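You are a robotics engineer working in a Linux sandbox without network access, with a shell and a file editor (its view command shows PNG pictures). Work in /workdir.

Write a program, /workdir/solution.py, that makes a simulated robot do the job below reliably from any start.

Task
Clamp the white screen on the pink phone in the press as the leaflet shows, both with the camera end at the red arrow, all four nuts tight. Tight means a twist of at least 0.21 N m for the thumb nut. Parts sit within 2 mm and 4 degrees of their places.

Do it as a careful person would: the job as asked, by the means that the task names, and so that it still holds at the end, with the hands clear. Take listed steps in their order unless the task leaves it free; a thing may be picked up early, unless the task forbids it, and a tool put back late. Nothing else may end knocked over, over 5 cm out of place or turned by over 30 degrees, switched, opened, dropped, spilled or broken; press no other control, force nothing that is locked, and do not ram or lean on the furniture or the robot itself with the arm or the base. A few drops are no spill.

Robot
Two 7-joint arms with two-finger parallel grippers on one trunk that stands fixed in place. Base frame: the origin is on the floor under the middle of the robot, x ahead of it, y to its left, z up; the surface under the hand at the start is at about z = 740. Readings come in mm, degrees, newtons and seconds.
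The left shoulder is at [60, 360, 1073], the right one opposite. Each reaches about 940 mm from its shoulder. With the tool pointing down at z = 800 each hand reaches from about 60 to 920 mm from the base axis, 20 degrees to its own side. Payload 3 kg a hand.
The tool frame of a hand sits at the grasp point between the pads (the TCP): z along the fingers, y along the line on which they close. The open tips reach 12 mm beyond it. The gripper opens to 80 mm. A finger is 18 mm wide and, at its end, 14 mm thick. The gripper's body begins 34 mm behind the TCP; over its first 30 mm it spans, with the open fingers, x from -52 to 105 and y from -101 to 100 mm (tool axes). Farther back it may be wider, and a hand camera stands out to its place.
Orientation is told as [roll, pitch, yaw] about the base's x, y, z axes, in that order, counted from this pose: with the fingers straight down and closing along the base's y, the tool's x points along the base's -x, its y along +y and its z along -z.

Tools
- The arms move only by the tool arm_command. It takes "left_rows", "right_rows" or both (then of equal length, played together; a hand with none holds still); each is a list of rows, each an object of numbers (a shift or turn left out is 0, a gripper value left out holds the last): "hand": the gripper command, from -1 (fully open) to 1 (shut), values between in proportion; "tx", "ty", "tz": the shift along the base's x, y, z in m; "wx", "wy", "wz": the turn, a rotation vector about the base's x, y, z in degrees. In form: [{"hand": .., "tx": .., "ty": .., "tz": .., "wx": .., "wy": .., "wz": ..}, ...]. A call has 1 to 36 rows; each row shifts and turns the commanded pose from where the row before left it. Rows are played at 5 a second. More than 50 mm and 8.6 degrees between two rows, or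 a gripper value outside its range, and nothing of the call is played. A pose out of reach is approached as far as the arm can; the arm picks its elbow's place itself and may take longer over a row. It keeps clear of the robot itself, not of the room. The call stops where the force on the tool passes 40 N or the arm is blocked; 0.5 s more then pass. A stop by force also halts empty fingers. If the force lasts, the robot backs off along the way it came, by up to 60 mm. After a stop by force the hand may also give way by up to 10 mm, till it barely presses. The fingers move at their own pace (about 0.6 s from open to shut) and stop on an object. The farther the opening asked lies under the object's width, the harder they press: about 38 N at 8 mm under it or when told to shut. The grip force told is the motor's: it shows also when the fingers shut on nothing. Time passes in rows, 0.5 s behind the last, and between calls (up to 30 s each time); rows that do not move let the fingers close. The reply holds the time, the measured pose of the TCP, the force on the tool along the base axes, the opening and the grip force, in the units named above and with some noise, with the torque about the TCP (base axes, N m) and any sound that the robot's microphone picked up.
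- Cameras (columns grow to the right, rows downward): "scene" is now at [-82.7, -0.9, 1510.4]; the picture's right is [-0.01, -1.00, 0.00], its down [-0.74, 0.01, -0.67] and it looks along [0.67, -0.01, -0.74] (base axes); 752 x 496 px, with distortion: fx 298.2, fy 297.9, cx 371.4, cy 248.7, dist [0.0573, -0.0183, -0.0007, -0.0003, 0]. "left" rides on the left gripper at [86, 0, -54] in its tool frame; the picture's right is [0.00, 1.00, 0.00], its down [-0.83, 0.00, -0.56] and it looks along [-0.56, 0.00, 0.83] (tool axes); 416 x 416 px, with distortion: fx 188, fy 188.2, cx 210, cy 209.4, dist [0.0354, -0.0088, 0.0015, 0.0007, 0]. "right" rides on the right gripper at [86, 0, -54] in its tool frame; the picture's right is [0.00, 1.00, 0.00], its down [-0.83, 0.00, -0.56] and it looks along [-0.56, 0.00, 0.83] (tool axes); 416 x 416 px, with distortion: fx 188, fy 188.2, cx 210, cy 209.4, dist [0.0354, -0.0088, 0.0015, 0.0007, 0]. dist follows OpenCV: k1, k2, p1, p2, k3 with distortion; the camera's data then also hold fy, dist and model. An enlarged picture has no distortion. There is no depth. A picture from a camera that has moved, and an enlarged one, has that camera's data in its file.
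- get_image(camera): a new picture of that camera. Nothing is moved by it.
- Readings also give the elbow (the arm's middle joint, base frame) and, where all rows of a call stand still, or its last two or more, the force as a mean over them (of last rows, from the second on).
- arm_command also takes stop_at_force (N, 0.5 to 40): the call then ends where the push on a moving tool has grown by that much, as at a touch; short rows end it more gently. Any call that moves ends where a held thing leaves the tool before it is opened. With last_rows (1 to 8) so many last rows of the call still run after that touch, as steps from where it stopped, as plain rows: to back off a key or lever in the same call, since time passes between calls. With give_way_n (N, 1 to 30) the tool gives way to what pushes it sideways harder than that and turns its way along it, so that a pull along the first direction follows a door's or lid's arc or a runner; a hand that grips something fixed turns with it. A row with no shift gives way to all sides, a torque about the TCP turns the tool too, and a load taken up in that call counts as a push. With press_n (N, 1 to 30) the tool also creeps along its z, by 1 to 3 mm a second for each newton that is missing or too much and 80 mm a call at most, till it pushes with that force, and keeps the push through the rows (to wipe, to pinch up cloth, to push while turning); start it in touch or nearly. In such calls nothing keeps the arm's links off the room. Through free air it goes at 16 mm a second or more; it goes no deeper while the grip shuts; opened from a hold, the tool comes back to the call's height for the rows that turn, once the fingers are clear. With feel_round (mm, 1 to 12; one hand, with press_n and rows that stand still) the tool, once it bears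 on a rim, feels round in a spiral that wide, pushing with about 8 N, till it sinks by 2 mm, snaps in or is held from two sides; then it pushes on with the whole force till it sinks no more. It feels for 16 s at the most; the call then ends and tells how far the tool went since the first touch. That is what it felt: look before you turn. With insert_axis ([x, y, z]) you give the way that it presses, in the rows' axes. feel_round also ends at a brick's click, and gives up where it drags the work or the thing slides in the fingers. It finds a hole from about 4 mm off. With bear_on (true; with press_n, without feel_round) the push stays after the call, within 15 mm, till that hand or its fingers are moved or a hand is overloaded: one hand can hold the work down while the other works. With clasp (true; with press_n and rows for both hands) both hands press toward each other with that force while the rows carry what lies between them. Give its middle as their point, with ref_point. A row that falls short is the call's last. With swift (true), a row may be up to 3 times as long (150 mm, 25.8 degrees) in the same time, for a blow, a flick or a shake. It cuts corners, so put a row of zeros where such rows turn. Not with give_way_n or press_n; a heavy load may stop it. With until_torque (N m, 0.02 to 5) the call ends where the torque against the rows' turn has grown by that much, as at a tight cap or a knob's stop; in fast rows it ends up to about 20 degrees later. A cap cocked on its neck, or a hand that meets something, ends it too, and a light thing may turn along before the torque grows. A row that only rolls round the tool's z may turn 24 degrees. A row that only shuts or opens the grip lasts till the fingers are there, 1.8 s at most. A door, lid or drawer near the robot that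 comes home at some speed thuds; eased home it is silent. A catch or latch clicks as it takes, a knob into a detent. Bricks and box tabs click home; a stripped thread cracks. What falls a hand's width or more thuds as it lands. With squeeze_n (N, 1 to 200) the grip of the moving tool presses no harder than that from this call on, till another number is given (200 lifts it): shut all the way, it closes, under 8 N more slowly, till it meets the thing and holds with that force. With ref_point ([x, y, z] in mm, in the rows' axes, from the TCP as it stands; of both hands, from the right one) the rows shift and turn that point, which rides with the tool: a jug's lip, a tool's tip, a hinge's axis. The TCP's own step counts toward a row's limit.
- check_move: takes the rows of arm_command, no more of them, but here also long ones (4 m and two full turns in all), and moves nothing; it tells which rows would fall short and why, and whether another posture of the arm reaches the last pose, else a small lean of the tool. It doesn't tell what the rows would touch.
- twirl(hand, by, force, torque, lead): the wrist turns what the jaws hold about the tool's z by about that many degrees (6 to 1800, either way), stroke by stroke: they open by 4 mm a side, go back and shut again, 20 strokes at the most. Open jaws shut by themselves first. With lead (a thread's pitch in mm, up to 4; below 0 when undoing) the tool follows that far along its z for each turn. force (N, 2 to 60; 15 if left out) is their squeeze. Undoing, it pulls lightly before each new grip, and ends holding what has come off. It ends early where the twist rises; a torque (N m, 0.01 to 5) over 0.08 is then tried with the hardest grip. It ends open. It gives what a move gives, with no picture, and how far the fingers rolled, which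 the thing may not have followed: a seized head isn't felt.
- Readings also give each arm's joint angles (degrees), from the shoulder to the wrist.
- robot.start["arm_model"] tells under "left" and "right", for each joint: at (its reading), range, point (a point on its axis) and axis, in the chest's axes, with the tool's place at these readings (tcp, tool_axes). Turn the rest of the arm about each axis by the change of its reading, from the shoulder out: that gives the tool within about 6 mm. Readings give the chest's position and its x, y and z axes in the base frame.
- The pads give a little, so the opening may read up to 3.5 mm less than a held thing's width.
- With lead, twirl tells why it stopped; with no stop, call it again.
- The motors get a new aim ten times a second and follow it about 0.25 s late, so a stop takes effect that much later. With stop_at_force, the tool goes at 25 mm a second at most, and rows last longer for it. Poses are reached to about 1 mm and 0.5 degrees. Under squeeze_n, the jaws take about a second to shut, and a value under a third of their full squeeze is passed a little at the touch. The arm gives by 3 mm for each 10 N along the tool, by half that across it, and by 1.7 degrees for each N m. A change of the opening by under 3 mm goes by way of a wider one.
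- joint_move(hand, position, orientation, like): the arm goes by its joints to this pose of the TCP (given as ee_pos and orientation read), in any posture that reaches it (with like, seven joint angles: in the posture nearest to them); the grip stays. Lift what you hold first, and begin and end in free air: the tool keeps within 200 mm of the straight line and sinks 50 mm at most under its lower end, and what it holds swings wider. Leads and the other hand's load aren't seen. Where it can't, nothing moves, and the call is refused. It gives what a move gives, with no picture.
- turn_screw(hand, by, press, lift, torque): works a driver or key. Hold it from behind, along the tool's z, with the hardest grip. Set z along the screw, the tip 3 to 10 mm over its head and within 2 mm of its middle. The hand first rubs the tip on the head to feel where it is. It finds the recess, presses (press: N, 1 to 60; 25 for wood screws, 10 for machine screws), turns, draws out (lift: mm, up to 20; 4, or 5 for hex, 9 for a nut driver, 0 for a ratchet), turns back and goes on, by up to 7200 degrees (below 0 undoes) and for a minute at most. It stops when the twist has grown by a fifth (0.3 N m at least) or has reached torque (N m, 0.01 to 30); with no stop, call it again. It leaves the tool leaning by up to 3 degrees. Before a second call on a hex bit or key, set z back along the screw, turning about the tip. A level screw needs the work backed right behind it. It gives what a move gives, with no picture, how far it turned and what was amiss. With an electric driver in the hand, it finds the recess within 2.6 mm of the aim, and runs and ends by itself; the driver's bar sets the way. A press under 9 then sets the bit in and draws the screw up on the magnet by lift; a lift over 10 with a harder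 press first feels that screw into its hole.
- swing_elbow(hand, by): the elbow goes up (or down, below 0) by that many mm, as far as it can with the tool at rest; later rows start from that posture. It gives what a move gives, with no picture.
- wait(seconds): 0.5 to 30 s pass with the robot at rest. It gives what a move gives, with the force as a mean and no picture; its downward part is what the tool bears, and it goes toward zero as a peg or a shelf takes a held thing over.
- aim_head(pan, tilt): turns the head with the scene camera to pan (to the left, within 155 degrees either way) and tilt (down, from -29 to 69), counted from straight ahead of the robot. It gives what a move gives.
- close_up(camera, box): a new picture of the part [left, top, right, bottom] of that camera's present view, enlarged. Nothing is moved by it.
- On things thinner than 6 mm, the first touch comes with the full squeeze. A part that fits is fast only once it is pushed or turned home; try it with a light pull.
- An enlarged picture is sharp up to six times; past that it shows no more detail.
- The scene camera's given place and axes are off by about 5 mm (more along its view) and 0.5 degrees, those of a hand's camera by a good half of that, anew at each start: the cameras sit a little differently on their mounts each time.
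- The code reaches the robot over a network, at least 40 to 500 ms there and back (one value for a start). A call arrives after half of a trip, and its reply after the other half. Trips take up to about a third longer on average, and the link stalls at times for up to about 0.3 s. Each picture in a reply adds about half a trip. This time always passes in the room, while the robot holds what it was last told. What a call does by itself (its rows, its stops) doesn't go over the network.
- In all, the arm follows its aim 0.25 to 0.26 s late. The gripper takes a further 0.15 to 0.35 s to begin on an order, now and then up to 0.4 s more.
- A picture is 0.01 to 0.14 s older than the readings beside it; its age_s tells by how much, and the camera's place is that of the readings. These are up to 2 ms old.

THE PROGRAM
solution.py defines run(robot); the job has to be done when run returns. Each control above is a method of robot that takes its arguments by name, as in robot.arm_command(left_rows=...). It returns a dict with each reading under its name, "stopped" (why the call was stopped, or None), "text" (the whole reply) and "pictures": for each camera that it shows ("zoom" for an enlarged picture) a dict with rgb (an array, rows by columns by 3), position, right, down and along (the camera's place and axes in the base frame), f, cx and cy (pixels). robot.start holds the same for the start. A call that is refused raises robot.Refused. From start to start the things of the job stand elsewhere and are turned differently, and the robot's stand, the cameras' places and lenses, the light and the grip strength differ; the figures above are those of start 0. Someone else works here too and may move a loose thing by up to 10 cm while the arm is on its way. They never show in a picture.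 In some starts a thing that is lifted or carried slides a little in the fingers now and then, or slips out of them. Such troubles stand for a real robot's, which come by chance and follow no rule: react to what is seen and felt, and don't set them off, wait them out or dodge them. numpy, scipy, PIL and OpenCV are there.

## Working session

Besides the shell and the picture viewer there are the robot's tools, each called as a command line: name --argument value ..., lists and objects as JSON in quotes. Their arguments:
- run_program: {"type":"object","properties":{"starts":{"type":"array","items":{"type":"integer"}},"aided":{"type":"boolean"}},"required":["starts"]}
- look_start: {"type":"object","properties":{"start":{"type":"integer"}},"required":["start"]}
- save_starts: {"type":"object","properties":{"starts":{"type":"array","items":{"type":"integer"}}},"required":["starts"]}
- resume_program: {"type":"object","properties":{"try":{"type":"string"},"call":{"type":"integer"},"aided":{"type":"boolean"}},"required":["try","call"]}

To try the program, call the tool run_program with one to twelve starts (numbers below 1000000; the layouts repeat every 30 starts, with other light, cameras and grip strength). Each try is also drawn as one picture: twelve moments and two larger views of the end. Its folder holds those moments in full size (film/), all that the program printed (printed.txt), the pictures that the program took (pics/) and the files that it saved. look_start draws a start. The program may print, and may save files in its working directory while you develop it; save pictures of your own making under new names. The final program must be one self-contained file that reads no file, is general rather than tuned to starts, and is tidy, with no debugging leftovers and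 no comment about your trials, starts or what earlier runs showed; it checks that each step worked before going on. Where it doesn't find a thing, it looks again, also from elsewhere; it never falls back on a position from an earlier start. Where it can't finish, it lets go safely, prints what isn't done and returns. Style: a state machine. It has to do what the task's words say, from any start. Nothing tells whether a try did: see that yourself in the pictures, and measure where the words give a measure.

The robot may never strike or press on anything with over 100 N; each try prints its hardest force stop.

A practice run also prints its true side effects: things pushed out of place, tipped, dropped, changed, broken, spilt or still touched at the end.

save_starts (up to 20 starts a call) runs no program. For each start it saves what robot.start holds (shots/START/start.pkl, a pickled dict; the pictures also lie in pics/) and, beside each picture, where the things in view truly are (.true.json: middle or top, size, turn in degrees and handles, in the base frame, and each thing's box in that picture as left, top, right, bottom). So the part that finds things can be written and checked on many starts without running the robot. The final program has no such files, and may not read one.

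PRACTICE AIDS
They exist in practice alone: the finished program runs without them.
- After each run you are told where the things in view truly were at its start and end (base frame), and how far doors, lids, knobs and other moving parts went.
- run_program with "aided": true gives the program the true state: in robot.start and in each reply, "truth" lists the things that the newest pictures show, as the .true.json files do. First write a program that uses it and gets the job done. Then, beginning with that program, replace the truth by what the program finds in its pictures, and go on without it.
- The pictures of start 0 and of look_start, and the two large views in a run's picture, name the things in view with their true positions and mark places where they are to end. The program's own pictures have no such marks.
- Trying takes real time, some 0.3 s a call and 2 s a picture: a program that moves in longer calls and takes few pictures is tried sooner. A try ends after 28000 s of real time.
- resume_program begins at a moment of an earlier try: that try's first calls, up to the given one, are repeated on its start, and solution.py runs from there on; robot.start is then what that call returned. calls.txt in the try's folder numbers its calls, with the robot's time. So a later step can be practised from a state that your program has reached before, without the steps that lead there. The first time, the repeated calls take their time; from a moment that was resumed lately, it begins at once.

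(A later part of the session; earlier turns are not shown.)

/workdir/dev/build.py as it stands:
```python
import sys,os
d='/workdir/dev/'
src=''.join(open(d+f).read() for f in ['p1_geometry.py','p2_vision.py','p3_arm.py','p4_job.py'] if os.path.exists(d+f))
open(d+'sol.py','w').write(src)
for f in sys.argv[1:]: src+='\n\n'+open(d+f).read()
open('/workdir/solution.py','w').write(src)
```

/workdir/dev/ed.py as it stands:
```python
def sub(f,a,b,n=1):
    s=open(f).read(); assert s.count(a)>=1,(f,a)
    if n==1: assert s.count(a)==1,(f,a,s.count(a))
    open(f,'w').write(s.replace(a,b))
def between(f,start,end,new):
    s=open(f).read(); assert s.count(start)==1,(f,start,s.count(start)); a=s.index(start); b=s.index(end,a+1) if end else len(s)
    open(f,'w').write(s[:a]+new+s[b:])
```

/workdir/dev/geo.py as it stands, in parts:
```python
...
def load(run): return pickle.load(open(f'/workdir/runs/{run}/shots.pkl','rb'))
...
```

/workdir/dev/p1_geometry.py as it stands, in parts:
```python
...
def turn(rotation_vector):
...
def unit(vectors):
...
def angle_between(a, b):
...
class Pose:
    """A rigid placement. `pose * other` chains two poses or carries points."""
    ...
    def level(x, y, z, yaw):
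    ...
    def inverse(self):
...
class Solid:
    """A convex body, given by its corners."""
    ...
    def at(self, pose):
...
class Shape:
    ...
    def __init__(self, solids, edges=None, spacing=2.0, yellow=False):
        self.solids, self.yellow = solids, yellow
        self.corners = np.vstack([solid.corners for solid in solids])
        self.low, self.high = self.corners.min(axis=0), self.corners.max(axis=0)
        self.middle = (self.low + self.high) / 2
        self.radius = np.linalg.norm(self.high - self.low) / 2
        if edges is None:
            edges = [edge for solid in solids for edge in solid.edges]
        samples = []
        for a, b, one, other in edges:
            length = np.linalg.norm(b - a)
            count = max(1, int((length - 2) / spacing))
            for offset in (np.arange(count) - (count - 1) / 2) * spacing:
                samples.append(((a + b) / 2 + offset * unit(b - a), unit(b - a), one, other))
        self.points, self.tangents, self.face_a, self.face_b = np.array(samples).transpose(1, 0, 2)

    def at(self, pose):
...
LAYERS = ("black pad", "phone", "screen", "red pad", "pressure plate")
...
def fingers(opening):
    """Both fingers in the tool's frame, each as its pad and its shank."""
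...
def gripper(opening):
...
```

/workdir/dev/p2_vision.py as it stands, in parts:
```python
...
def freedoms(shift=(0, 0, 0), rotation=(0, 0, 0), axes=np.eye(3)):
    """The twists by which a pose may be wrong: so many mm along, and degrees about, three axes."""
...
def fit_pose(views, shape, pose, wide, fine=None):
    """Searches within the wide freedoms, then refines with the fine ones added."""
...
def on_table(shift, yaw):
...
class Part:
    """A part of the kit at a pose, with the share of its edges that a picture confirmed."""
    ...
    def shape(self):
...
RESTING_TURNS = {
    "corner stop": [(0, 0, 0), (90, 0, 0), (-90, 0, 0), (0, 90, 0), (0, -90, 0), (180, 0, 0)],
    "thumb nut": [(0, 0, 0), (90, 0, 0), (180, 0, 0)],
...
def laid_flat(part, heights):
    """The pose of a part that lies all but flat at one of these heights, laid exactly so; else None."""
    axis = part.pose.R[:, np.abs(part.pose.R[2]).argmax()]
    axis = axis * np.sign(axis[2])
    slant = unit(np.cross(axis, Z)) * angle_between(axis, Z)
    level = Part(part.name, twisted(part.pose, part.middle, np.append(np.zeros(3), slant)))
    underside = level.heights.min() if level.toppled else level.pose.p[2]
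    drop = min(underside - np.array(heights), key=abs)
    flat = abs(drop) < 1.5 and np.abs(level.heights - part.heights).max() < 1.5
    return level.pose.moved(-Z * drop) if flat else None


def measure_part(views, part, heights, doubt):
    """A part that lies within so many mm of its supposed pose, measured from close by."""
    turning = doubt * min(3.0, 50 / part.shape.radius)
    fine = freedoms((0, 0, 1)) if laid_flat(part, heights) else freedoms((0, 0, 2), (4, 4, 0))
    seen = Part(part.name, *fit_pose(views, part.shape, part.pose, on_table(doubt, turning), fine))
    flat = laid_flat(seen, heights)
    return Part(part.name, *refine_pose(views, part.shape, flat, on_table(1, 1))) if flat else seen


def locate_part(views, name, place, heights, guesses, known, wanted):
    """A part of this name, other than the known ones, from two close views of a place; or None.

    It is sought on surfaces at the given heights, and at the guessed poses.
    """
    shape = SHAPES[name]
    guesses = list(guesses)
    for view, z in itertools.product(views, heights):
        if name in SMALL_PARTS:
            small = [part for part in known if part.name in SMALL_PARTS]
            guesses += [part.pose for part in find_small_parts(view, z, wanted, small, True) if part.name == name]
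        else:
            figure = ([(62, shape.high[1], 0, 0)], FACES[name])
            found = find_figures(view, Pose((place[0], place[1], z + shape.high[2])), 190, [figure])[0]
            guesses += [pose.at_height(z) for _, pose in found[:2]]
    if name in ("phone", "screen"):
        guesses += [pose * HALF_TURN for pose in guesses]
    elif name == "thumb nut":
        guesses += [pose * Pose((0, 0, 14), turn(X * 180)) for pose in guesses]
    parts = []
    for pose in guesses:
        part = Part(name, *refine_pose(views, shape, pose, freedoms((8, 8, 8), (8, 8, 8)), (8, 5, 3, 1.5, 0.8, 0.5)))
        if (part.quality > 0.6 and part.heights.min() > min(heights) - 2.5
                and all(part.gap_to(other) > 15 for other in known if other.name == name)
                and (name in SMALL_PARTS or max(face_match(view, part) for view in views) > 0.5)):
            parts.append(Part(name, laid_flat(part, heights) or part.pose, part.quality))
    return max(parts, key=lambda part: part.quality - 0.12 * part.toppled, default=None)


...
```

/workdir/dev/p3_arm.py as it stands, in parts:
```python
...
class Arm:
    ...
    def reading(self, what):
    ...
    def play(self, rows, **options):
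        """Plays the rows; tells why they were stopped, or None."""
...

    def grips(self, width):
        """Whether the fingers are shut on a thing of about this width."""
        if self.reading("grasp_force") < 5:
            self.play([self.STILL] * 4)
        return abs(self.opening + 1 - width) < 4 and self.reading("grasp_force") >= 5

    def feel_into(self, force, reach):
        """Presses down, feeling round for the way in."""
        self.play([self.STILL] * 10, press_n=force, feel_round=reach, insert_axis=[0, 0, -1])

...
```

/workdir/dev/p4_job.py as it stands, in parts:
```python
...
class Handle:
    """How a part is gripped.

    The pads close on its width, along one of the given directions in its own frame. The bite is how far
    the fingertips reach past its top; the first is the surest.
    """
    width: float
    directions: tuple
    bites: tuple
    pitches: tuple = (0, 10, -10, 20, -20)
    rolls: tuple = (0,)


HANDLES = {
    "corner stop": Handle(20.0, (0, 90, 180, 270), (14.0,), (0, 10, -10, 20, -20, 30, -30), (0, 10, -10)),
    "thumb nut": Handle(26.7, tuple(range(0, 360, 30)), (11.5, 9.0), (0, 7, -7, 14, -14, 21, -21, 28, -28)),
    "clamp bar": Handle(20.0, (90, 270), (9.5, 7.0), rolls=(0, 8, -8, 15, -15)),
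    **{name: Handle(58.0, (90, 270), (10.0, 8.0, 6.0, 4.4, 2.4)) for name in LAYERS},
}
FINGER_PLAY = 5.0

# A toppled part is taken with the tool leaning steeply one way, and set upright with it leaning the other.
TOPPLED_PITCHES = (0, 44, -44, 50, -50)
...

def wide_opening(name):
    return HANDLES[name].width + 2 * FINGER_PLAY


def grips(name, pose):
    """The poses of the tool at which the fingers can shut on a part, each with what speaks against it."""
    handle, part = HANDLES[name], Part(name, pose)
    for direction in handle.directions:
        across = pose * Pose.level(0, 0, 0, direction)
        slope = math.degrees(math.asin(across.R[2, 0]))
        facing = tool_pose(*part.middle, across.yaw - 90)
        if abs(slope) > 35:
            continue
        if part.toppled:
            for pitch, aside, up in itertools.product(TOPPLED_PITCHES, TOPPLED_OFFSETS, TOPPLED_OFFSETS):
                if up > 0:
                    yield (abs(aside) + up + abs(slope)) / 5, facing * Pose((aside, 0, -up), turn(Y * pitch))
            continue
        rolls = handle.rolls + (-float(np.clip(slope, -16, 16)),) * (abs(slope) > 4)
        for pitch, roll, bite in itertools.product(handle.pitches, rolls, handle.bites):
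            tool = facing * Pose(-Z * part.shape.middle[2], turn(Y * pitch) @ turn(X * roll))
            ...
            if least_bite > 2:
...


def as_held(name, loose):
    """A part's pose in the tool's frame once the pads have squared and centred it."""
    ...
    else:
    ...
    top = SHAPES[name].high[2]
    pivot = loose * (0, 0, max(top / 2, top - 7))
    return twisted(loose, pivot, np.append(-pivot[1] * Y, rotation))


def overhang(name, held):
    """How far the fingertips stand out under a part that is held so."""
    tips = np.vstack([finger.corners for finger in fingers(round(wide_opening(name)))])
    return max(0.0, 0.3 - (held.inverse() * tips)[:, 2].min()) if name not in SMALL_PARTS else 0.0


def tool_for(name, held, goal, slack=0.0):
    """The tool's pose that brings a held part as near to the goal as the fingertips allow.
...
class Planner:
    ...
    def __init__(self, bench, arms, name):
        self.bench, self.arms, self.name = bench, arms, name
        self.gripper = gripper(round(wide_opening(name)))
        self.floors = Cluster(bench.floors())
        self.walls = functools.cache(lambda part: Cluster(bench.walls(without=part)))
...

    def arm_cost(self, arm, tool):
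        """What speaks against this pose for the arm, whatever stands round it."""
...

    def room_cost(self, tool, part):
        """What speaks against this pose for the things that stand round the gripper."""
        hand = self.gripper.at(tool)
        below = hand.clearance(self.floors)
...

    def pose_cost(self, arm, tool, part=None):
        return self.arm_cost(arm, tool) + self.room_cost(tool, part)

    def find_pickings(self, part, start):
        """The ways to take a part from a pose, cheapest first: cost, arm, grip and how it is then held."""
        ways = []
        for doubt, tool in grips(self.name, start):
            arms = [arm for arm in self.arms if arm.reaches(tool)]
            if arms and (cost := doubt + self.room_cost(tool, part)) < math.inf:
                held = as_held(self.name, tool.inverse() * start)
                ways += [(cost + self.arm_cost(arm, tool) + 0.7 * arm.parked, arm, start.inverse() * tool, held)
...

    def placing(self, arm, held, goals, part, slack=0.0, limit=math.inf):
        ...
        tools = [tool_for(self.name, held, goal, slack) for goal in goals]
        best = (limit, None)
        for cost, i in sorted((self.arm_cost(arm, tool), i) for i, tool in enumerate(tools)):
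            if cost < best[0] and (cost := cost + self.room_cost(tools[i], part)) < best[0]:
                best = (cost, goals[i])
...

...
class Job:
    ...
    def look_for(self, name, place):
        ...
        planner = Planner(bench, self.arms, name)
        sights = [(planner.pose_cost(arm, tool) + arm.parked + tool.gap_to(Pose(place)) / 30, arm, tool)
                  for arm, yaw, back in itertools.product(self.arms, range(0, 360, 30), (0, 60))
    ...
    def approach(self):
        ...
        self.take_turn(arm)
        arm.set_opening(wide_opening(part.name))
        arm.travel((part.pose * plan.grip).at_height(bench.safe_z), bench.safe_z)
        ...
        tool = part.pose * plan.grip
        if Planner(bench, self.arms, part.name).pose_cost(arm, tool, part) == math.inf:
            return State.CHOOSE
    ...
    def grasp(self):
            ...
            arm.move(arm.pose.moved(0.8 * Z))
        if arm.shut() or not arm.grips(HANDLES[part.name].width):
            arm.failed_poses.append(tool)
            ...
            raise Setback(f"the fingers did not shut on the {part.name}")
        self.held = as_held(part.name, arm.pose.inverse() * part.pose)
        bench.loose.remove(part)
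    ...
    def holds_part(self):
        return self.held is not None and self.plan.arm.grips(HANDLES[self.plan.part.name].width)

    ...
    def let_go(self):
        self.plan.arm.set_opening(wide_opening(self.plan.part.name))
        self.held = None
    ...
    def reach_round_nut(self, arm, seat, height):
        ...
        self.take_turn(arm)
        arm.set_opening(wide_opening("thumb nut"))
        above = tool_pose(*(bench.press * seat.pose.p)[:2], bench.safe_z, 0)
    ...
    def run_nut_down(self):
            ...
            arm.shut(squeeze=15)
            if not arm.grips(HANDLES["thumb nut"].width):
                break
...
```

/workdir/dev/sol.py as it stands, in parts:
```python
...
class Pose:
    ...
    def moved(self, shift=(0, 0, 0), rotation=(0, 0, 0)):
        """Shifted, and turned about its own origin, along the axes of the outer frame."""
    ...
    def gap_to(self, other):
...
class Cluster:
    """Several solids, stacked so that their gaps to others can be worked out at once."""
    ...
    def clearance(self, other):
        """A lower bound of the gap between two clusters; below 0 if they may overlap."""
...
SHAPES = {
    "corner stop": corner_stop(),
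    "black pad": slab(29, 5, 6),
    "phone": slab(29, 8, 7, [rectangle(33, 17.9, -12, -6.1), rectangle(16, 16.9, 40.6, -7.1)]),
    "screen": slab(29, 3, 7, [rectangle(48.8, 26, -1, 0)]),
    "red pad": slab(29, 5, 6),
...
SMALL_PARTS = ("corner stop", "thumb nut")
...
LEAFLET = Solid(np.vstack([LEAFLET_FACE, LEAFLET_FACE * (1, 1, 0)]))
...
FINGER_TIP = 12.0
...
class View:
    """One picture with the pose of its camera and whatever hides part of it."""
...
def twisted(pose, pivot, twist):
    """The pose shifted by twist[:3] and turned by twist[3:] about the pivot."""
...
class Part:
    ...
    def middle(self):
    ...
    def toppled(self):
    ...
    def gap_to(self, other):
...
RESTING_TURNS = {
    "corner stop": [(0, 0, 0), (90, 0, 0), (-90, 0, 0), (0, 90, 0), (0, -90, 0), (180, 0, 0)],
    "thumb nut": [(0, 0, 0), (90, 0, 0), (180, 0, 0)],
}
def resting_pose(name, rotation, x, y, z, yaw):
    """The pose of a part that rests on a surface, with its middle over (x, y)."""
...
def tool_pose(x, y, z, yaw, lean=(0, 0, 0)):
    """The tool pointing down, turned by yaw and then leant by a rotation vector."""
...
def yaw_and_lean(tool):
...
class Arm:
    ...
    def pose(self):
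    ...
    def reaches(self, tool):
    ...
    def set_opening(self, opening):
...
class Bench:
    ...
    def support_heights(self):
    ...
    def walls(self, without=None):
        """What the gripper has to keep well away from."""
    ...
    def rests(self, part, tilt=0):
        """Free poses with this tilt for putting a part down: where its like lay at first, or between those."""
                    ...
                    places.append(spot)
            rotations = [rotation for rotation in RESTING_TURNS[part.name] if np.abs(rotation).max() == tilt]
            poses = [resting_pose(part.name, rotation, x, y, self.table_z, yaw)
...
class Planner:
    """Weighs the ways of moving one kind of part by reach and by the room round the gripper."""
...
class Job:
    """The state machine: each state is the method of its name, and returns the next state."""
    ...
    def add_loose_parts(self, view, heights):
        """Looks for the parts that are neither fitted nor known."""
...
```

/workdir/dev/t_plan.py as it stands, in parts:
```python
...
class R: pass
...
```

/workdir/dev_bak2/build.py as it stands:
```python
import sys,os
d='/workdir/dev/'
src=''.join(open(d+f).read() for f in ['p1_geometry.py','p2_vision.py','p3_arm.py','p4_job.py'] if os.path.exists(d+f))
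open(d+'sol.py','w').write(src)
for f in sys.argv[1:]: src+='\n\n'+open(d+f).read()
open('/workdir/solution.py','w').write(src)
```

```bash
cd /workdir/dev; cat > e1.py <<'EOF'
from ed import *
f='p1_geometry.py'
sub(f,"""        self.corners = np.vstack([solid.corners for solid in solids])
        self.low,""","""        self.corners = np.vstack([solid.corners for solid in solids])
        self.hull = Solid(self.corners)
        self.low,""")
f='p2_vision.py'
sub(f,"(0, -90, 0), (180, 0, 0)],","(0, -90, 0), (180, 0, 0), (74.5, -74.5, 0)],")
sub(f,"""    axis = part.pose.R[:, np.abs(part.pose.R[2]).argmax()]
    axis = axis * np.sign(axis[2])
    slant = unit(np.cross(axis, Z)) * angle_between(axis, Z)
""","""    down = min(part.shape.hull.at(part.pose).planes[:, :3], key=lambda normal: normal[2])
    slant = unit(np.cross(down, -Z)) * angle_between(down, -Z)
""")
between(f,"def measure_part(","def locate_part(",'''def measure_part(views, part, heights, doubt):
    """A part that lies within so many mm of its supposed pose, measured from close by.

    It is taken to lie flat on one of the surfaces, unless the views clearly show it otherwise.
    """
    wide = on_table(doubt, doubt * min(3.0, 50 / part.shape.radius))
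    seen = Part(part.name, *fit_pose(views, part.shape, part.pose, wide, freedoms((0, 0, 2), (4, 4, 0))))
    poses = [pose for pose in (laid_flat(part, heights), laid_flat(seen, heights)) if pose]
    flat = [Part(part.name, *fit_pose(views, part.shape, pose, wide)) for pose in poses]
    return max([*flat, seen], key=lambda fit: fit.quality - 0.12 * (fit is seen))


''')
f='p4_job.py'
sub(f,"""    rolls: tuple = (0,)


HANDLES""","""    rolls: tuple = (0,)

    @property
    def opening(self):
        return round(self.width + 2 * FINGER_PLAY)


FINGER_PLAY = 5.0
HANDLES""")
sub(f,"""}
FINGER_PLAY = 5.0
""","""}
NUT_HANDLE = HANDLES["thumb nut"]
DIAGONAL_HANDLE = Handle(28.0, (135, 315), (14.0,))
STEEPEST_SLOPE = 35.0
""")
between(f,"def wide_opening(name):","    for direction in handle.directions:",'''def handle_of(part):
    """A stop that has come to rest on its open corner can only be taken across its diagonal."""
    slopes = np.degrees(np.arcsin(np.clip(part.pose.R[2, :2], -1, 1)))
    on_corner = part.name == "corner stop" and np.abs(slopes).min() > STEEPEST_SLOPE
    return DIAGONAL_HANDLE if on_corner else HANDLES[part.name]


def grips(part):
    """The poses of the tool at which the fingers can shut on a part, each with what speaks against it."""
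    handle = handle_of(part)
''')
sub(f,"across = pose * Pose.level(0, 0, 0, direction)","across = part.pose * Pose.level(0, 0, 0, direction)")
sub(f,"if abs(slope) > 35:","if abs(slope) > STEEPEST_SLOPE:")
between(f,"def as_held(name, loose):","    pivot = loose * (0, 0, max",'''def as_held(part, tool):
    """A part's pose in the tool's frame once the pads have squared and centred it."""
    loose = tool.inverse() * part.pose
    normal = max((loose.R @ turn(Z * direction) @ X for direction in handle_of(part).directions), key=lambda n: n[1])
    if part.name in LAYERS:
        rotation = Z * (90 - math.degrees(math.atan2(normal[1], normal[0])))
    else:
        rotation = unit(np.cross(normal, Y)) * angle_between(normal, Y)
    top = part.shape.high[2]
''')
sub(f,"fingers(round(wide_opening(name)))","fingers(HANDLES[name].opening)")
sub(f,"        self.gripper = gripper(round(wide_opening(name)))\n","")
sub(f,"hand = self.gripper.at(tool)","hand = gripper((handle_of(part) if part else HANDLES[self.name]).opening).at(tool)")
sub(f,"""        ways = []
        for doubt, tool in grips(self.name, start):""","""        ways, lying = [], Part(self.name, start)
        for doubt, tool in grips(lying):""")
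sub(f,"held = as_held(self.name, tool.inverse() * start)","held = as_held(lying, tool)")
sub(f,"arm.set_opening(wide_opening(part.name))","arm.set_opening(handle_of(part).opening)")
sub(f,"arm.grips(HANDLES[part.name].width)","arm.grips(handle_of(part).width)")
sub(f,"as_held(part.name, arm.pose.inverse() * part.pose)","as_held(part, arm.pose)")
sub(f,"self.plan.arm.grips(HANDLES[self.plan.part.name].width)","self.plan.arm.grips(handle_of(self.plan.part).width)")
sub(f,"wide_opening(self.plan.part.name)","handle_of(self.plan.part).opening")
sub(f,'wide_opening("thumb nut")','NUT_HANDLE.opening',0)
sub(f,'grips(HANDLES["thumb nut"].width)','grips(NUT_HANDLE.width)',0)
EOF
python3 e1.py; grep -n "handle_of\|NUT_HANDLE" p4_job.py | cut -c1-160; python3 build.py dbg.py; timeout 500 python3 -u t_plan.py "range(5,8)" 3
```

```text
175:NUT_HANDLE = HANDLES["thumb nut"]
186:def handle_of(part):
195:    handle = handle_of(part)
218:    normal = max((loose.R @ turn(Z * direction) @ X for direction in handle_of(part).directions), key=lambda n: n[1])
279:        hand = gripper((handle_of(part) if part else HANDLES[self.name]).opening).at(tool)
590:        arm.set_opening(handle_of(part).opening)
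625:        if arm.shut() or not arm.grips(handle_of(part).width):
636:        return self.held is not None and self.plan.arm.grips(handle_of(self.plan.part).width)
716:        self.plan.arm.set_opening(handle_of(self.plan.part).opening)
784:        arm.set_opening(NUT_HANDLE.opening)
807:            if not arm.grips(NUT_HANDLE.width):
810:            arm.set_opening(NUT_HANDLE.opening)
845:        if arm.grips(NUT_HANDLE.width) and arm.screw(90, 3, until_torque=SNUG_TORQUE):
850:        arm.set_opening(NUT_HANDLE.opening)
corner stop (-90, 0, 0) [ 729. -293.  750.]
thumb nut (90, 0, 0) [507. -99. 753.]
5 2 stop l0.7|stop r1.0|stop r3.0|no hand has room and reach to take the corner stop to its seat
corner stop (74.5, -74.5, 0) [480.  17. 751.]
thumb nut (180, 0, 0) [ 567. -136.  747.]
6 4 stop r0.7|stop r0.0|stop l5.4|no hand has room and reach to take the corner stop to its seat
corner stop (74.5, -74.5, 0) [547.   5. 751.]
thumb nut (180, 0, 0) [447.  -7. 747.]
7 93 stop l0.7|stop l0.4|stop r0.7|stop r21.1 L44 REST t180|stop r17.8 L50 REST t90|stop r8.8 L50 REST t0|stop r0.0|pad r3.6|phon r3.2|scre l4.1|pad r3.8|plat r2.3|bar r2.6|bar r4.1 L8|nut r0.3|nut r0.3|nut r0.4|nut r22.6 L44 REST t90|nut r10.4 L50 REST t0|nut r0.4
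```

```bash
cd /workdir/dev; python3 - <<'EOF'
from ed import *
f='p4_job.py'
sub(f,"if np.abs(rotation).max() == tilt]","if abs(np.linalg.norm(rotation) - tilt) < 45]")
EOF
python3 build.py dbg.py; cat > t_why.py <<'EOF'
import sys,time,json,geo,sol,pickle
from sol import *
class R: pass
PRESS_AT={0:(715,-20,879,-42,-10),1:(677,30,853,-4,-11.7),2:(723,-14,873,45,-1.5),3:(673,32,846,11,3.3),4:(623,37,798,98,-7.2),5:(616,-122,764,-192,-2),6:(669,-81,823,-82,-2.8),7:(667,-82,804,-67,-11),8:(712,-64,881,-123,-10),9:(618,-16,740,-3,-.5)}
def setup(s):
    r=R(); r.start=pickle.load(open(f'/workdir/shots/{s}/start.pkl','rb')); job=Job(r); b=job.bench
    v=View(geo.load(f'007_start{s}')[1]); x,y,lx,ly,lyaw=PRESS_AT[s]
    b.press=Pose.level(x,y,754,-90); b.leaflet=Pose.level(lx,ly,740,lyaw)
    job.add_loose_parts(v,b.support_heights[:1]); b.homes=[Part(p.name,p.pose) for p in b.loose]
    for a in job.arms: a.parked=True
    return job,b
if __name__=='__main__':
  for s in (5,6):
    job,b=setup(s)
    rng=np.random.default_rng(s+3); name='corner stop'
    p=[p for p in b.loose if p.name==name][rng.integers(4)]; rot=RESTING_TURNS[name][rng.integers(1,len(RESTING_TURNS[name]))]
    p.pose=resting_pose(name,rot,*p.middle[:2],740,rng.uniform(0,360)); print(name,rot,p.middle.round(),p.pose.R[:,2].round(2))
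    print([(q.name[:5],q.middle.round().tolist()) for q in b.loose if q.gap_to(p)<130])
    pl=Planner(b,job.arms,name)
    print(len(pl.pickings(p,p.pose)))
    for d,t in grips(p):
        h=gripper(handle_of(p).opening).at(t)
        if abs(d-1.3)<.1 or abs(d-.7)<.1: print(round(d,1),round(yaw_and_lean(t)[0]),yaw_and_lean(t)[1].round(),[a.reaches(t) for a in job.arms],h.clearance(pl.floors).round(1),h.clearance(pl.walls(p)).round(1), h.clearance(Cluster([LEAFLET.at(b.leaflet)])).round(1))
EOF
python3 t_why.py; timeout 400 python3 -u t_plan.py "range(6,8)" 3
```

```text
corner stop (-90, 0, 0) [ 729. -293.  750.] [0.08 1.   0.  ]
[('corne', [729.0, -293.0, 750.0]), ('clamp', [648.0, -311.0, 760.0])]
0
0.7 -95 [ 0. -0.  0.] [False, True] 1.5 -40.2 -40.2
1.3 -95 [ 0. -0.  0.] [False, True] 4.5 -38.7 -38.7
1.4 -95 [ 0. -0.  0.] [False, True] 1.5 -40.3 -40.3
1.4 -95 [ 0. -0.  0.] [False, True] 1.5 -40.1 -40.1
0.7 -95 [44. -4.  0.] [False, True] -1.4 -49.4 -49.4
1.3 -95 [44. -4.  0.] [False, True] 1.6 -47.9 -47.9
1.4 -95 [44. -4.  0.] [False, True] -1.4 -49.5 -49.5
1.4 -95 [44. -4.  0.] [False, True] -1.4 -49.2 -49.2
0.7 -95 [-44.   4.   0.] [False, True] -34.2 -52.3 -52.3
1.3 -95 [-44.   4.   0.] [False, True] -31.2 -50.8 -50.8
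1.4 -95 [-44.   4.   0.] [False, True] -34.2 -52.4 -52.4
1.4 -95 [-44.   4.   0.] [False, True] -34.2 -52.1 -52.1
0.7 -95 [50. -4.  0.] [False, True] -1.1 -63.2 -51.3
1.3 -95 [50. -4.  0.] [False, True] 1.9 -60.2 -49.8
1.4 -95 [50. -4.  0.] [False, True] -1.1 -63.2 -51.4
1.4 -95 [50. -4.  0.] [False, True] -1.1 -63.2 -51.2
0.7 -95 [-50.   4.   0.] [False, True] -44.6 -54.3 -54.3
1.3 -95 [-50.   4.   0.] [False, True] -41.6 -52.8 -52.8
1.4 -95 [-50.   4.   0.] [False, True] -44.6 -54.4 -54.4
1.4 -95 [-50.   4.   0.] [False, True] -44.6 -54.2 -54.2
0.7 85 [ 0. -0.  0.] [False, True] 1.5 -40.2 -40.2
1.3 85 [ 0. -0.  0.] [False, True] 4.5 -38.7 -38.7
0.7 85 [-44.   4.   0.] [False, True] -1.4 -52.3 -52.3
1.3 85 [-44.   4.   0.] [False, True] 1.6 -50.8 -50.8
0.7 85 [44. -4.  0.] [False, True] -34.2 -49.4 -49.4
1.3 85 [44. -4.  0.] [False, True] -31.2 -47.9 -47.9
0.7 85 [-50.   4.   0.] [False, True] -5.2 -54.3 -54.3
1.3 85 [-50.   4.   0.] [False, True] -2.2 -52.8 -52.8
0.7 85 [50. -4.  0.] [False, True] -44.6 -63.2 -51.3
1.3 85 [50. -4.  0.] [False, True] -41.6 -60.2 -49.8
corner stop (74.5, -74.5, 0) [480.  17. 751.] [ 0.82 -0.51 -0.26]
[('corne', [480.0, 17.0, 751.0]), ('black', [493.0, 125.0, 758.0]), ('corne', [435.0, -26.0, 756.0]), ('thumb', [554.0, -52.0, 747.0]), ('thumb', [526.0, 16.0, 747.0])]
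52
0.7 148 [ 0. -0.  0.] [True, True] -0.8 1.1 247.3
1.3 148 [ 0. -0.  0.] [True, True] -0.8 4.1 247.3
0.7 148 [-23. -37.   0.] [True, True] -2.0 -7.1 306.7
1.3 148 [-23. -37.   0.] [True, True] -2.0 -4.1 306.7
0.7 148 [23. 37.  0.] [True, True] -33.7 -14.3 165.2
1.3 148 [23. 37.  0.] [True, True] -30.7 -12.3 166.7
0.7 148 [-26. -43.   0.] [True, True] -3.6 -8.3 310.1
1.3 148 [-26. -43.   0.] [True, True] -3.2 -5.3 310.1
0.7 148 [26. 43.  0.] [True, True] -44.0 -29.4 138.3
1.3 148 [26. 43.  0.] [True, True] -41.0 -27.2 139.8
0.7 -32 [ 0. -0.  0.] [True, True] -0.8 1.1 270.0
1.3 -32 [ 0. -0.  0.] [True, True] -0.8 4.1 270.0
0.7 -32 [23. 37.  0.] [True, True] -3.0 -14.3 165.2
1.3 -32 [23. 37.  0.] [True, True] -3.0 -12.3 166.7
0.7 -32 [-23. -37.   0.] [True, True] -33.7 -7.1 306.7
1.3 -32 [-23. -37.   0.] [True, True] -30.7 -4.1 306.7
0.7 -32 [26. 43.  0.] [True, True] -3.6 -29.4 138.3
1.3 -32 [26. 43.  0.] [True, True] -3.1 -27.2 139.8
0.7 -32 [-26. -43.   0.] [True, True] -44.0 -8.3 310.1
1.3 -32 [-26. -43.   0.] [True, True] -41.0 -5.3 310.1
corner stop (74.5, -74.5, 0) [480.  17. 751.]
thumb nut (180, 0, 0) [ 567. -136.  747.]
6 44 stop r0.7|stop r0.0|stop l5.4|no hand has room and reach to take the corner stop to its seat
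corner stop (74.5, -74.5, 0) [547.   5. 751.]
thumb nut (180, 0, 0) [447.  -7. 747.]
7 202 stop l0.7|stop l0.4|stop r0.7|stop r21.1 L44 REST t180|stop r17.8 L50 REST t90|stop r8.8 L50 REST t0|stop r0.0|pad r3.6|phon r3.2|scre l4.1|pad r3.8|plat r2.3|bar r2.6|bar r4.1 L8|nut r0.3|nut r0.3|nut r0.4|nut r22.6 L44 REST t90|nut r10.4 L50 REST t0|nut r0.4
```

```bash
cd /workdir/dev; sed -n 146,258p p4_job.py
```

```text
# --------------------------------------------------------------------------- planning grips

@dataclass(frozen=True)
class Handle:
    """How a part is gripped.

    The pads close on its width, along one of the given directions in its own frame. The bite is how far
    the fingertips reach past its top; the first is the surest.
    """
    width: float
    directions: tuple
    bites: tuple
    pitches: tuple = (0, 10, -10, 20, -20)
    rolls: tuple = (0,)

    @property
    def opening(self):
        return round(self.width + 2 * FINGER_PLAY)


FINGER_PLAY = 5.0
HANDLES = {
    "corner stop": Handle(20.0, (0, 90, 180, 270), (14.0,), (0, 10, -10, 20, -20, 30, -30), (0, 10, -10)),
    "thumb nut": Handle(26.7, tuple(range(0, 360, 30)), (11.5, 9.0), (0, 7, -7, 14, -14, 21, -21, 28, -28)),
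    "clamp bar": Handle(20.0, (90, 270), (9.5, 7.0), rolls=(0, 8, -8, 15, -15)),
    **{name: Handle(58.0, (90, 270), (10.0, 8.0, 6.0, 4.4, 2.4)) for name in LAYERS},
}
NUT_HANDLE = HANDLES["thumb nut"]
DIAGONAL_HANDLE = Handle(28.0, (135, 315), (14.0,))
STEEPEST_SLOPE = 35.0

# A toppled part is taken with the tool leaning steeply one way, and set upright with it leaning the other.
TOPPLED_PITCHES = (0, 44, -44, 50, -50)
TOPPLED_OFFSETS = (0, 3.5, -3.5, 6.5, -6.5, 9.5, -9.5)
EASY_LEAN = 25.0
RELEASE_TILT = 16.0


def handle_of(part):
    """A stop that has come to rest on its open corner can only be taken across its diagonal."""
    slopes = np.degrees(np.arcsin(np.clip(part.pose.R[2, :2], -1, 1)))
    on_corner = part.name == "corner stop" and np.abs(slopes).min() > STEEPEST_SLOPE
    return DIAGONAL_HANDLE if on_corner else HANDLES[part.name]


def grips(part):
    """The poses of the tool at which the fingers can shut on a part, each with what speaks against it."""
    handle = handle_of(part)
    for direction in handle.directions:
        across = part.pose * Pose.level(0, 0, 0, direction)
        slope = math.degrees(math.asin(across.R[2, 0]))
        facing = tool_pose(*part.middle, across.yaw - 90)
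        if abs(slope) > STEEPEST_SLOPE:
            continue
        if part.toppled:
            for pitch, aside, up in itertools.product(TOPPLED_PITCHES, TOPPLED_OFFSETS, TOPPLED_OFFSETS):
                if up > 0:
                    yield (abs(aside) + up + abs(slope)) / 5, facing * Pose((aside, 0, -up), turn(Y * pitch))
            continue
        rolls = handle.rolls + (-float(np.clip(slope, -16, 16)),) * (abs(slope) > 4)
        for pitch, roll, bite in itertools.product(handle.pitches, rolls, handle.bites):
            tool = facing * Pose(-Z * part.shape.middle[2], turn(Y * pitch) @ turn(X * roll))
            least_bite = bite - abs(across.R[:, 0] @ tool.R[:, 2]) * handle.width / 2
            if least_bite > 2:
                yield (handle.bites[0] - least_bite) / 2, tool * Pose(Z * (bite - FINGER_TIP))


def as_held(part, tool):
    """A part's pose in the tool's frame once the pads have squared and centred it."""
    loose = tool.inverse() * part.pose
    normal = max((loose.R @ turn(Z * direction) @ X for direction in handle_of(part).directions), key=lambda n: n[1])
    if part.name in LAYERS:
        rotation = Z * (90 - math.degrees(math.atan2(normal[1], normal[0])))
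    else:
        rotation = unit(np.cross(normal, Y)) * angle_between(normal, Y)
    top = part.shape.high[2]
    pivot = loose * (0, 0, max(top / 2, top - 7))
    return twisted(loose, pivot, np.append(-pivot[1] * Y, rotation))


def overhang(name, held):
    """How far the fingertips stand out under a part that is held so."""
    tips = np.vstack([finger.corners for finger in fingers(HANDLES[name].opening)])
    return max(0.0, 0.3 - (held.inverse() * tips)[:, 2].min()) if name not in SMALL_PARTS else 0.0


def tool_for(name, held, goal, slack=0.0):
    """The tool's pose that brings a held part as near to the goal as the fingertips allow.

    To spare the tool a steep lean, the part may be left tilted by up to the slack.
    """
    lean = yaw_and_lean(goal * held.inverse())[1]
    tilt = min(slack, np.linalg.norm(lean) - EASY_LEAN)
    if tilt > 0:
        tilted = Part(name, goal.moved(rotation=-tilt * unit(lean)))
        goal = tilted.pose.moved(Z * (Part(name, goal).heights.min() - tilted.heights.min()))
    return (goal * held.inverse()).moved(Z * overhang(name, held))


@dataclass
class Plan:
    """Which hand takes which part by which grip, for a seat or else to put it down for a better grip."""
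    cost: float
    arm: Arm
    part: Part
    grip: Pose
    seat: Seat = None
    rest: Pose = None


class Planner:
```

```bash
cd /workdir/dev; cat > e2.py <<'EOF'
from ed import *
f='p4_job.py'
sub(f,"if abs(np.linalg.norm(rotation) - tilt) < 45]","if np.abs(rotation).max() == tilt]")
between(f,'''@dataclass(frozen=True)
class Handle:''',"def tool_for(",'''@dataclass(frozen=True)
class Handle:
    """How a part is gripped.

    The pads close along one of the given directions in its own frame. The bite is how far the fingertips
    reach past its top; the first is the surest.
    """
    directions: tuple
    bites: tuple
    pitches: tuple = (0, 10, -10, 20, -20)
    rolls: tuple = (0,)

    @functools.cached_property
    def axes(self):
        """The lines on which the pads can close; the last two only on a part that lies on its side."""
        return np.array([turn(Z * direction) @ X for direction in self.directions] + [Z, -Z])


HANDLES = {
    "corner stop": Handle((0, 90, 180, 270), (14.0,), (0, 10, -10, 20, -20, 30, -30), (0, 10, -10)),
    "thumb nut": Handle(tuple(range(0, 360, 30)), (11.5, 9.0), (0, 7, -7, 14, -14, 21, -21, 28, -28)),
    "clamp bar": Handle((90, 270), (9.5, 7.0), rolls=(0, 8, -8, 15, -15)),
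    **{name: Handle((90, 270), (10.0, 8.0, 6.0, 4.4, 2.4)) for name in LAYERS},
}
FINGER_PLAY = 5.0
NUT_WIDTH = 26.7
NUT_OPENING = NUT_WIDTH + 2 * FINGER_PLAY

# A toppled part is taken with the tool leaning steeply one way, and set upright with it leaning the other.
TOPPLED_PITCHES = (0, 44, -44, 50, -50)
TOPPLED_OFFSETS = (0, 3.5, -3.5, 6.5, -6.5, 9.5, -9.5)
EASY_LEAN = 25.0
RELEASE_TILT = 16.0


def grips(part):
    """The poses of the tool at which the fingers can shut on a part, each with what speaks against it."""
    handle = HANDLES[part.name]
    for axis in handle.axes:
        across = part.pose.R @ axis
        slope = 90 - angle_between(across, Z)
        facing = tool_pose(*part.middle, math.degrees(math.atan2(across[1], across[0])) - 90)
        squaring = -float(np.clip(slope, -16, 16))
        if abs(slope) > 35:
            continue
        if part.toppled:
            for pitch, aside, up in itertools.product(TOPPLED_PITCHES, TOPPLED_OFFSETS, TOPPLED_OFFSETS):
                if up > 0:
                    tool = facing * Pose(R=turn(X * squaring)) * Pose((aside, 0, -up), turn(Y * pitch))
                    yield (abs(aside) + up + abs(slope)) / 5, tool
            continue
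        rolls = handle.rolls + (squaring,) * (abs(slope) > 4)
        for pitch, roll, bite in itertools.product(handle.pitches, rolls, handle.bites):
            tool = facing * Pose(-Z * part.shape.middle[2], turn(Y * pitch) @ turn(X * roll))
            least_bite = bite - abs(across @ tool.R[:, 2]) * np.ptp(part.shape.corners @ axis) / 2
            if least_bite > 2:
                yield (handle.bites[0] - least_bite) / 2, tool * Pose(Z * (bite - FINGER_TIP))


def gripped_axis(name, held):
    axes = HANDLES[name].axes
    return axes[(axes @ held.R[1]).argmax()]


def gripped_width(name, held):
    return float(np.ptp(SHAPES[name].corners @ gripped_axis(name, held)))


def opening_round(name, held):
    return round(gripped_width(name, held) + 2 * FINGER_PLAY)


def as_held(part, tool):
    """A part's pose in the tool's frame once the pads have squared and centred it."""
    loose = tool.inverse() * part.pose
    normal = loose.R @ gripped_axis(part.name, loose)
    if part.name in LAYERS:
        rotation = Z * (90 - math.degrees(math.atan2(normal[1], normal[0])))
    else:
        rotation = unit(np.cross(normal, Y)) * angle_between(normal, Y)
    top = part.shape.high[2]
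    squared = twisted(loose, loose * (0, 0, max(top / 2, top - 7)), np.append(np.zeros(3), rotation))
    return squared.moved(-Y * (squared * part.shape.middle))


def overhang(name, held):
    """How far the fingertips stand out under a part that is held so."""
    if name in SMALL_PARTS:
        return 0.0
    tips = np.vstack([finger.corners for finger in fingers(opening_round(name, held))])
    return max(0.0, 0.3 - (held.inverse() * tips)[:, 2].min())


''')
sub(f,"""    rest: Pose = None


class Planner""","""    rest: Pose = None

    @property
    def width(self):
        return gripped_width(self.part.name, self.grip.inverse())

    @property
    def opening(self):
        return opening_round(self.part.name, self.grip.inverse())


class Planner""")
sub(f,"def room_cost(self, tool, part):","def room_cost(self, tool, opening, part):")
sub(f,"hand = gripper((handle_of(part) if part else HANDLES[self.name]).opening).at(tool)","hand = gripper(opening).at(tool)")
sub(f,"""    def pose_cost(self, arm, tool, part=None):
        return self.arm_cost(arm, tool) + self.room_cost(tool, part)""","""    def pose_cost(self, arm, tool, opening, part=None):
        return self.arm_cost(arm, tool) + self.room_cost(tool, opening, part)""")
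sub(f,"""            if arms and (cost := doubt + self.room_cost(tool, part)) < math.inf:
""","""            opening = opening_round(self.name, tool.inverse() * start)
            if arms and (cost := doubt + self.room_cost(tool, opening, part)) < math.inf:
""")
sub(f,"""        best = (limit, None)
""","""        opening, best = opening_round(self.name, held), (limit, None)
""")
sub(f,"self.room_cost(tools[i], part)","self.room_cost(tools[i], opening, part)")
sub(f,"planner.pose_cost(arm, tool) + arm.parked","planner.pose_cost(arm, tool, 80) + arm.parked")
sub(f,".pose_cost(arm, tool, part) == math.inf",".pose_cost(arm, tool, plan.opening, part) == math.inf")
sub(f,"arm.set_opening(handle_of(part).opening)","arm.set_opening(plan.opening)")
sub(f,"arm.grips(handle_of(part).width)","arm.grips(plan.width)")
sub(f,"self.plan.arm.grips(handle_of(self.plan.part).width)","self.plan.arm.grips(self.plan.width)")
sub(f,"handle_of(self.plan.part).opening","self.plan.opening")
sub(f,'NUT_HANDLE.opening','NUT_OPENING',0)
sub(f,'NUT_HANDLE.width','NUT_WIDTH',0)
EOF
python3 e2.py; python3 build.py dbg.py; timeout 560 python3 -u t_plan.py "range(5,8)" 3
```

```text
corner stop (-90, 0, 0) [ 729. -293.  750.]
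thumb nut (90, 0, 0) [507. -99. 753.]
5 3 stop l0.7|stop r1.0|stop r3.0|no hand has room and reach to take the corner stop to its seat
corner stop (74.5, -74.5, 0) [480.  17. 751.]
thumb nut (180, 0, 0) [ 567. -136.  747.]
6 3 stop r0.7|stop r0.0|stop l5.4|no hand has room and reach to take the corner stop to its seat
corner stop (74.5, -74.5, 0) [547.   5. 751.]
thumb nut (180, 0, 0) [447.  -7. 747.]
7 3 stop l0.7|stop l0.4|stop r0.7|no hand has room and reach to take the corner stop to its seat
```

```bash
cd /workdir/dev; cat > t_why2.py <<'EOF'
from t_why import *
for s in (5,7):
    job,b=setup(s)
    rng=np.random.default_rng(s+3); name='corner stop'
    p=[p for p in b.loose if p.name==name][rng.integers(4)]; rot=RESTING_TURNS[name][rng.integers(1,len(RESTING_TURNS[name]))]
    p.pose=resting_pose(name,rot,*p.middle[:2],740,rng.uniform(0,360)); print(name,rot,p.middle.round(),p.pose.R[:,2].round(2))
    pl=Planner(b,job.arms,name)
    pk=pl.pickings(p,p.pose); print(len(pk), len(b.rests(p,90)))
    for d,t in grips(p):
        op=opening_round(name,t.inverse()*p.pose)
        h=gripper(op).at(t)
        if op>35 and np.linalg.norm((t.p-p.middle)[:2])<2 and 6<t.p[2]-p.middle[2]<7: print(round(d,1),op,round(yaw_and_lean(t)[0]),yaw_and_lean(t)[1].round(),[a.reaches(t) for a in job.arms],h.clearance(pl.floors).round(1),h.clearance(pl.walls(p)).round(1), h.clearance(Cluster([LEAFLET.at(b.leaflet)])).round(1))
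EOF
python3 t_why2.py
```

```text
corner stop (-90, 0, 0) [ 729. -293.  750.] [0.08 1.   0.  ]
0 64
1.3 40 -5 [ 0. -0.  0.] [False, True] 4.5 -4.5 5.4
1.3 40 -5 [ 4. 44.  0.] [False, False] 1.6 -128.8 -128.8
1.3 40 -5 [ -4. -44.   0.] [False, True] -34.0 -11.8 18.0
1.3 40 -5 [ 4. 50.  0.] [False, False] 1.9 -157.0 -157.0
1.3 40 -5 [ -4. -50.   0.] [False, True] -41.6 -13.2 18.6
1.3 40 175 [ 0. -0.  0.] [False, True] 4.5 -41.0 -41.0
1.3 40 175 [ -4. -44.   0.] [False, True] 1.6 -13.7 18.0
1.3 40 175 [ 4. 44.  0.] [False, False] -31.2 -128.8 -128.8
1.3 40 175 [ -4. -50.   0.] [False, True] -3.8 -20.8 18.6
1.3 40 175 [ 4. 50.  0.] [False, False] -41.6 -157.0 -157.0
corner stop (74.5, -74.5, 0) [547.   5. 751.] [ 0.48 -0.84 -0.26]
0 136
4.4 40 -150 [13.  8.  0.] [True, True] -3.7 3.8 165.4
4.4 40 -156 [ 33. -33.   0.] [True, True] -6.5 -4.3 202.1
4.4 40 -144 [-11.  45.   0.] [True, True] -33.2 -33.9 83.3
4.4 40 -157 [ 35. -38.   0.] [True, True] -6.3 -8.9 205.3
4.4 40 -143 [-15.  49.   0.] [True, True] -43.1 -29.8 62.9
4.4 40 30 [13.  8.  0.] [True, True] -3.7 3.8 165.4
4.4 40 36 [-11.  45.   0.] [True, True] -13.3 -33.9 83.3
4.4 40 24 [ 33. -33.   0.] [True, True] -33.2 -4.3 202.1
4.4 40 37 [-15.  49.   0.] [True, True] -17.1 -29.8 62.9
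4.4 40 23 [ 35. -38.   0.] [True, True] -43.1 -8.9 205.3
```

```bash
cd /workdir/dev; cat > e3.py <<'EOF'
from ed import *
f='p4_job.py'
between(f,'''@dataclass(frozen=True)
class Handle:''',"FINGER_PLAY = 5.0",'''@dataclass(frozen=True)
class Handle:
    """How a part is gripped.

    The pads close along one of the axes in its own frame; the spare ones serve only once it has toppled.
    The bite is how far the fingertips reach past its top; the first is the surest.
    """
    axes: list
    spare_axes: list
    bites: tuple
    pitches: tuple = (0, 10, -10, 20, -20)
    rolls: tuple = (0,)


def spokes(first, step):
    return [turn(Z * angle) @ X for angle in range(first, 360, step)]


HANDLES = {
    "corner stop": Handle(spokes(0, 90), [Z, -Z, *spokes(135, 180)], (14.0,),
                          (0, 10, -10, 20, -20, 30, -30), (0, 10, -10)),
    "thumb nut": Handle(spokes(0, 30), [Z, -Z], (11.5, 9.0), (0, 7, -7, 14, -14, 21, -21, 28, -28)),
    "clamp bar": Handle([Y, -Y], [Z, -Z], (9.5, 7.0), rolls=(0, 8, -8, 15, -15)),
    **{name: Handle([Y, -Y], [], (10.0, 8.0, 6.0, 4.4, 2.4)) for name in LAYERS},
}
''')
sub(f,"""    for axis in handle.axes:
""","""    for i, axis in enumerate(handle.axes + handle.spare_axes * part.toppled):
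""")
sub(f,"yield (abs(aside) + up + abs(slope)) / 5, tool","yield (abs(aside) + up + abs(slope)) / 5 + 2 * (i >= len(handle.axes)), tool")
sub(f,"""    axes = HANDLES[name].axes
    return axes[(axes @ held.R[1]).argmax()]""","""    return max(HANDLES[name].axes + HANDLES[name].spare_axes, key=lambda axis: axis @ held.R[1])""")
EOF
python3 e3.py; python3 build.py dbg.py; cat > t_why2.py <<'EOF'
from t_why import *
for s in (7,):
    job,b=setup(s)
    rng=np.random.default_rng(s+3); name='corner stop'
    p=[p for p in b.loose if p.name==name][rng.integers(4)]; rot=RESTING_TURNS[name][rng.integers(1,len(RESTING_TURNS[name]))]
    p.pose=resting_pose(name,rot,*p.middle[:2],740,rng.uniform(0,360)); print(name,rot,p.middle.round(),p.pose.R[:,2].round(2))
    pl=Planner(b,job.arms,name)
    pk=pl.pickings(p,p.pose); print(len(pk), len(b.rests(p,90)))
    import collections
    print(collections.Counter((a.name,tuple(yaw_and_lean(p.pose*g)[1].round()),round(yaw_and_lean(p.pose*g)[0])) for c,a,g,h in pk))
    for d,t in grips(p):
        op=opening_round(name,t.inverse()*p.pose)
        h=gripper(op).at(t)
        if op<39.5 and np.linalg.norm((t.p-p.middle)[:2])<2 and 6<t.p[2]-p.middle[2]<7: print(round(d,1),op,round(yaw_and_lean(t)[0]),yaw_and_lean(t)[1].round(),[a.reaches(t) for a in job.arms],h.clearance(pl.floors).round(1),h.clearance(pl.walls(p)).round(1))
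EOF
python3 t_why2.py
```

```text
corner stop (74.5, -74.5, 0) [547.   5. 751.] [ 0.48 -0.84 -0.26]
70 136
Counter({('left', (np.float64(-0.0), np.float64(0.0), np.float64(0.0)), -60): 21, ('right', (np.float64(0.0), np.float64(0.0), np.float64(0.0)), 120): 21, ('right', (np.float64(-0.0), np.float64(0.0), np.float64(0.0)), -60): 21, ('right', (np.float64(-38.0), np.float64(-22.0), np.float64(0.0)), 120): 7})
3.3 38 120 [ 0. -0.  0.] [False, True] 5.1 14.0
3.3 38 120 [-38. -22.   0.] [False, True] 2.2 0.4
3.3 38 120 [38. 22.  0.] [False, True] -30.7 -27.8
3.3 38 120 [-43. -25.   0.] [False, True] -3.2 -10.6
3.3 38 120 [43. 25.  0.] [False, True] -41.0 -41.3
3.3 38 -60 [-0.  0.  0.] [True, True] 5.1 28.1
3.3 38 -60 [38. 22.  0.] [True, True] -2.1 -27.8
3.3 38 -60 [-38. -22.   0.] [True, True] -34.6 -19.6
3.3 38 -60 [43. 25.  0.] [True, True] -9.2 -41.3
3.3 38 -60 [-43. -25.   0.] [True, True] -41.0 -10.6
```

```bash
cd /workdir/dev; cat > e4.py <<'EOF'
from ed import *
f='p4_job.py'
sub(f,"""TOPPLED_OFFSETS = (0, 3.5, -3.5, 6.5, -6.5, 9.5, -9.5)
""","""TOPPLED_OFFSETS = list(itertools.product((0, 3.5, -3.5, 6.5, -6.5, 9.5, -9.5), (3.5, 6.5, 9.5, 12.0)))
""")
sub(f,"""            for pitch, aside, up in itertools.product(TOPPLED_PITCHES, TOPPLED_OFFSETS, TOPPLED_OFFSETS):
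                if up > 0:
                    tool = facing * Pose(R=turn(X * squaring)) * Pose((aside, 0, -up), turn(Y * pitch))
                    yield (abs(aside) + up + abs(slope)) / 5 + 2 * (i >= len(handle.axes)), tool
""","""            for pitch, (aside, up) in itertools.product(TOPPLED_PITCHES, TOPPLED_OFFSETS):
                tool = facing * Pose(R=turn(X * squaring)) * Pose((aside, 0, -up), turn(Y * pitch))
                yield (aside ** 2 + up ** 2) / 25 + abs(slope) / 10 + 2 * (i >= len(handle.axes)), tool
""")
EOF
python3 e4.py; python3 build.py dbg.py;  timeout 560 python3 -u t_plan.py "range(6,9)" 3
```

```text
corner stop (74.5, -74.5, 0) [480.  17. 751.]
thumb nut (180, 0, 0) [ 567. -136.  747.]
6 85 stop r0.7|stop r0.0|stop l5.4|stop l26.9 L15 REST t90|stop l10.5 L44 REST t0|stop l0.1|pad l3.8|phon l3.3|scre l3.5|pad r4.1|plat r2.5|bar r2.8|bar r2.8|nut r0.3|nut r0.3|nut l1.4|nut l22.0 L50 REST t90|nut l11.4 L50 REST t0|nut r1.0
corner stop (74.5, -74.5, 0) [547.   5. 751.]
thumb nut (180, 0, 0) [447.  -7. 747.]
7 108 stop l0.7|stop l0.4|stop r0.7|stop r25.7 L15 REST t90|stop r10.9 L44 REST t0|stop r0.0|pad r3.6|phon r3.2|scre l4.1|pad r3.8|plat r2.3|bar r2.6|bar r4.1 L8|nut r0.3|nut r0.3|nut r0.4|nut r24.8 L44 REST t90|nut r10.6 L50 REST t0|nut r0.4
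corner stop (90, 0, 0) [507.  21. 750.]
thumb nut (180, 0, 0) [565.   2. 747.]
8 144 stop r1.5|stop r1.0|stop r1.7|stop r10.3 REST t90|stop r11.6 L50 REST t0|stop l2.3|pad r4.7|phon r3.4|scre l5.5|pad r4.0|plat r2.4|bar r2.7|bar r5.5 L15|nut r0.3|nut r0.4|nut r3.7|nut r14.1 REST t180|nut l22.6 L50 REST t90|nut l12.8 L50 REST t0|nut r2.4
```

```bash
cd /workdir/dev; cat > e5.py <<'EOF'
from ed import *
f='p3_arm.py'
between(f,"    def grips(self, width):","    def feel_into(",'''    def held_width(self):
        """The width of what the fingers are shut on, or 0."""
        if self.reading("grasp_force") < 5:
            self.play([self.STILL] * 4)
        return self.opening + 1 if self.reading("grasp_force") >= 5 and self.opening > 2 else 0.0

    def grips(self, width):
        return abs(self.held_width() - width) < 4

''')
f='p4_job.py'
sub(f,"self.plan.arm.grips(self.plan.width)","self.plan.arm.held_width() > 0")
EOF
python3 e5.py; python3 build.py dbg.py; timeout 300 python3 -u t_plan.py "range(0,4)"
```

```text
0 15 stop r0.7|stop r0.0|stop l0.7|stop l0.6|pad l4.0|phon l3.5|scre l3.8|pad l5.2|plat r5.2 L10|bar r3.9 L10|bar r6.2 L13|nut r0.5|nut r0.4|nut r1.5|nut r3.1
1 11 stop l0.7|stop l0.0|stop r0.7|stop r0.3|pad l4.1|phon l2.9|scre l3.2|pad l3.5|plat r4.9 L10|bar r3.9 L10|bar r7.8 L13|nut r0.4|nut r0.6|nut r0.9|nut r4.7 L14
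2 14 stop l0.7|stop l0.8|stop r1.2|stop r2.2 L10|pad l4.9|phon l3.7|scre l4.0|pad r4.3|plat r2.7|bar r2.8|bar r4.4|nut r0.3|nut r0.4|nut r2.0|nut l4.1 L7
3 12 stop r0.7|stop l0.8|stop l1.5|stop r5.5 L14|pad l4.1|phon l2.9|scre l3.2|pad l3.3|plat l4.7|bar r4.3 L10|bar r3.9 L10|nut r0.4|nut r0.4|nut r0.8|nut l1.0
```

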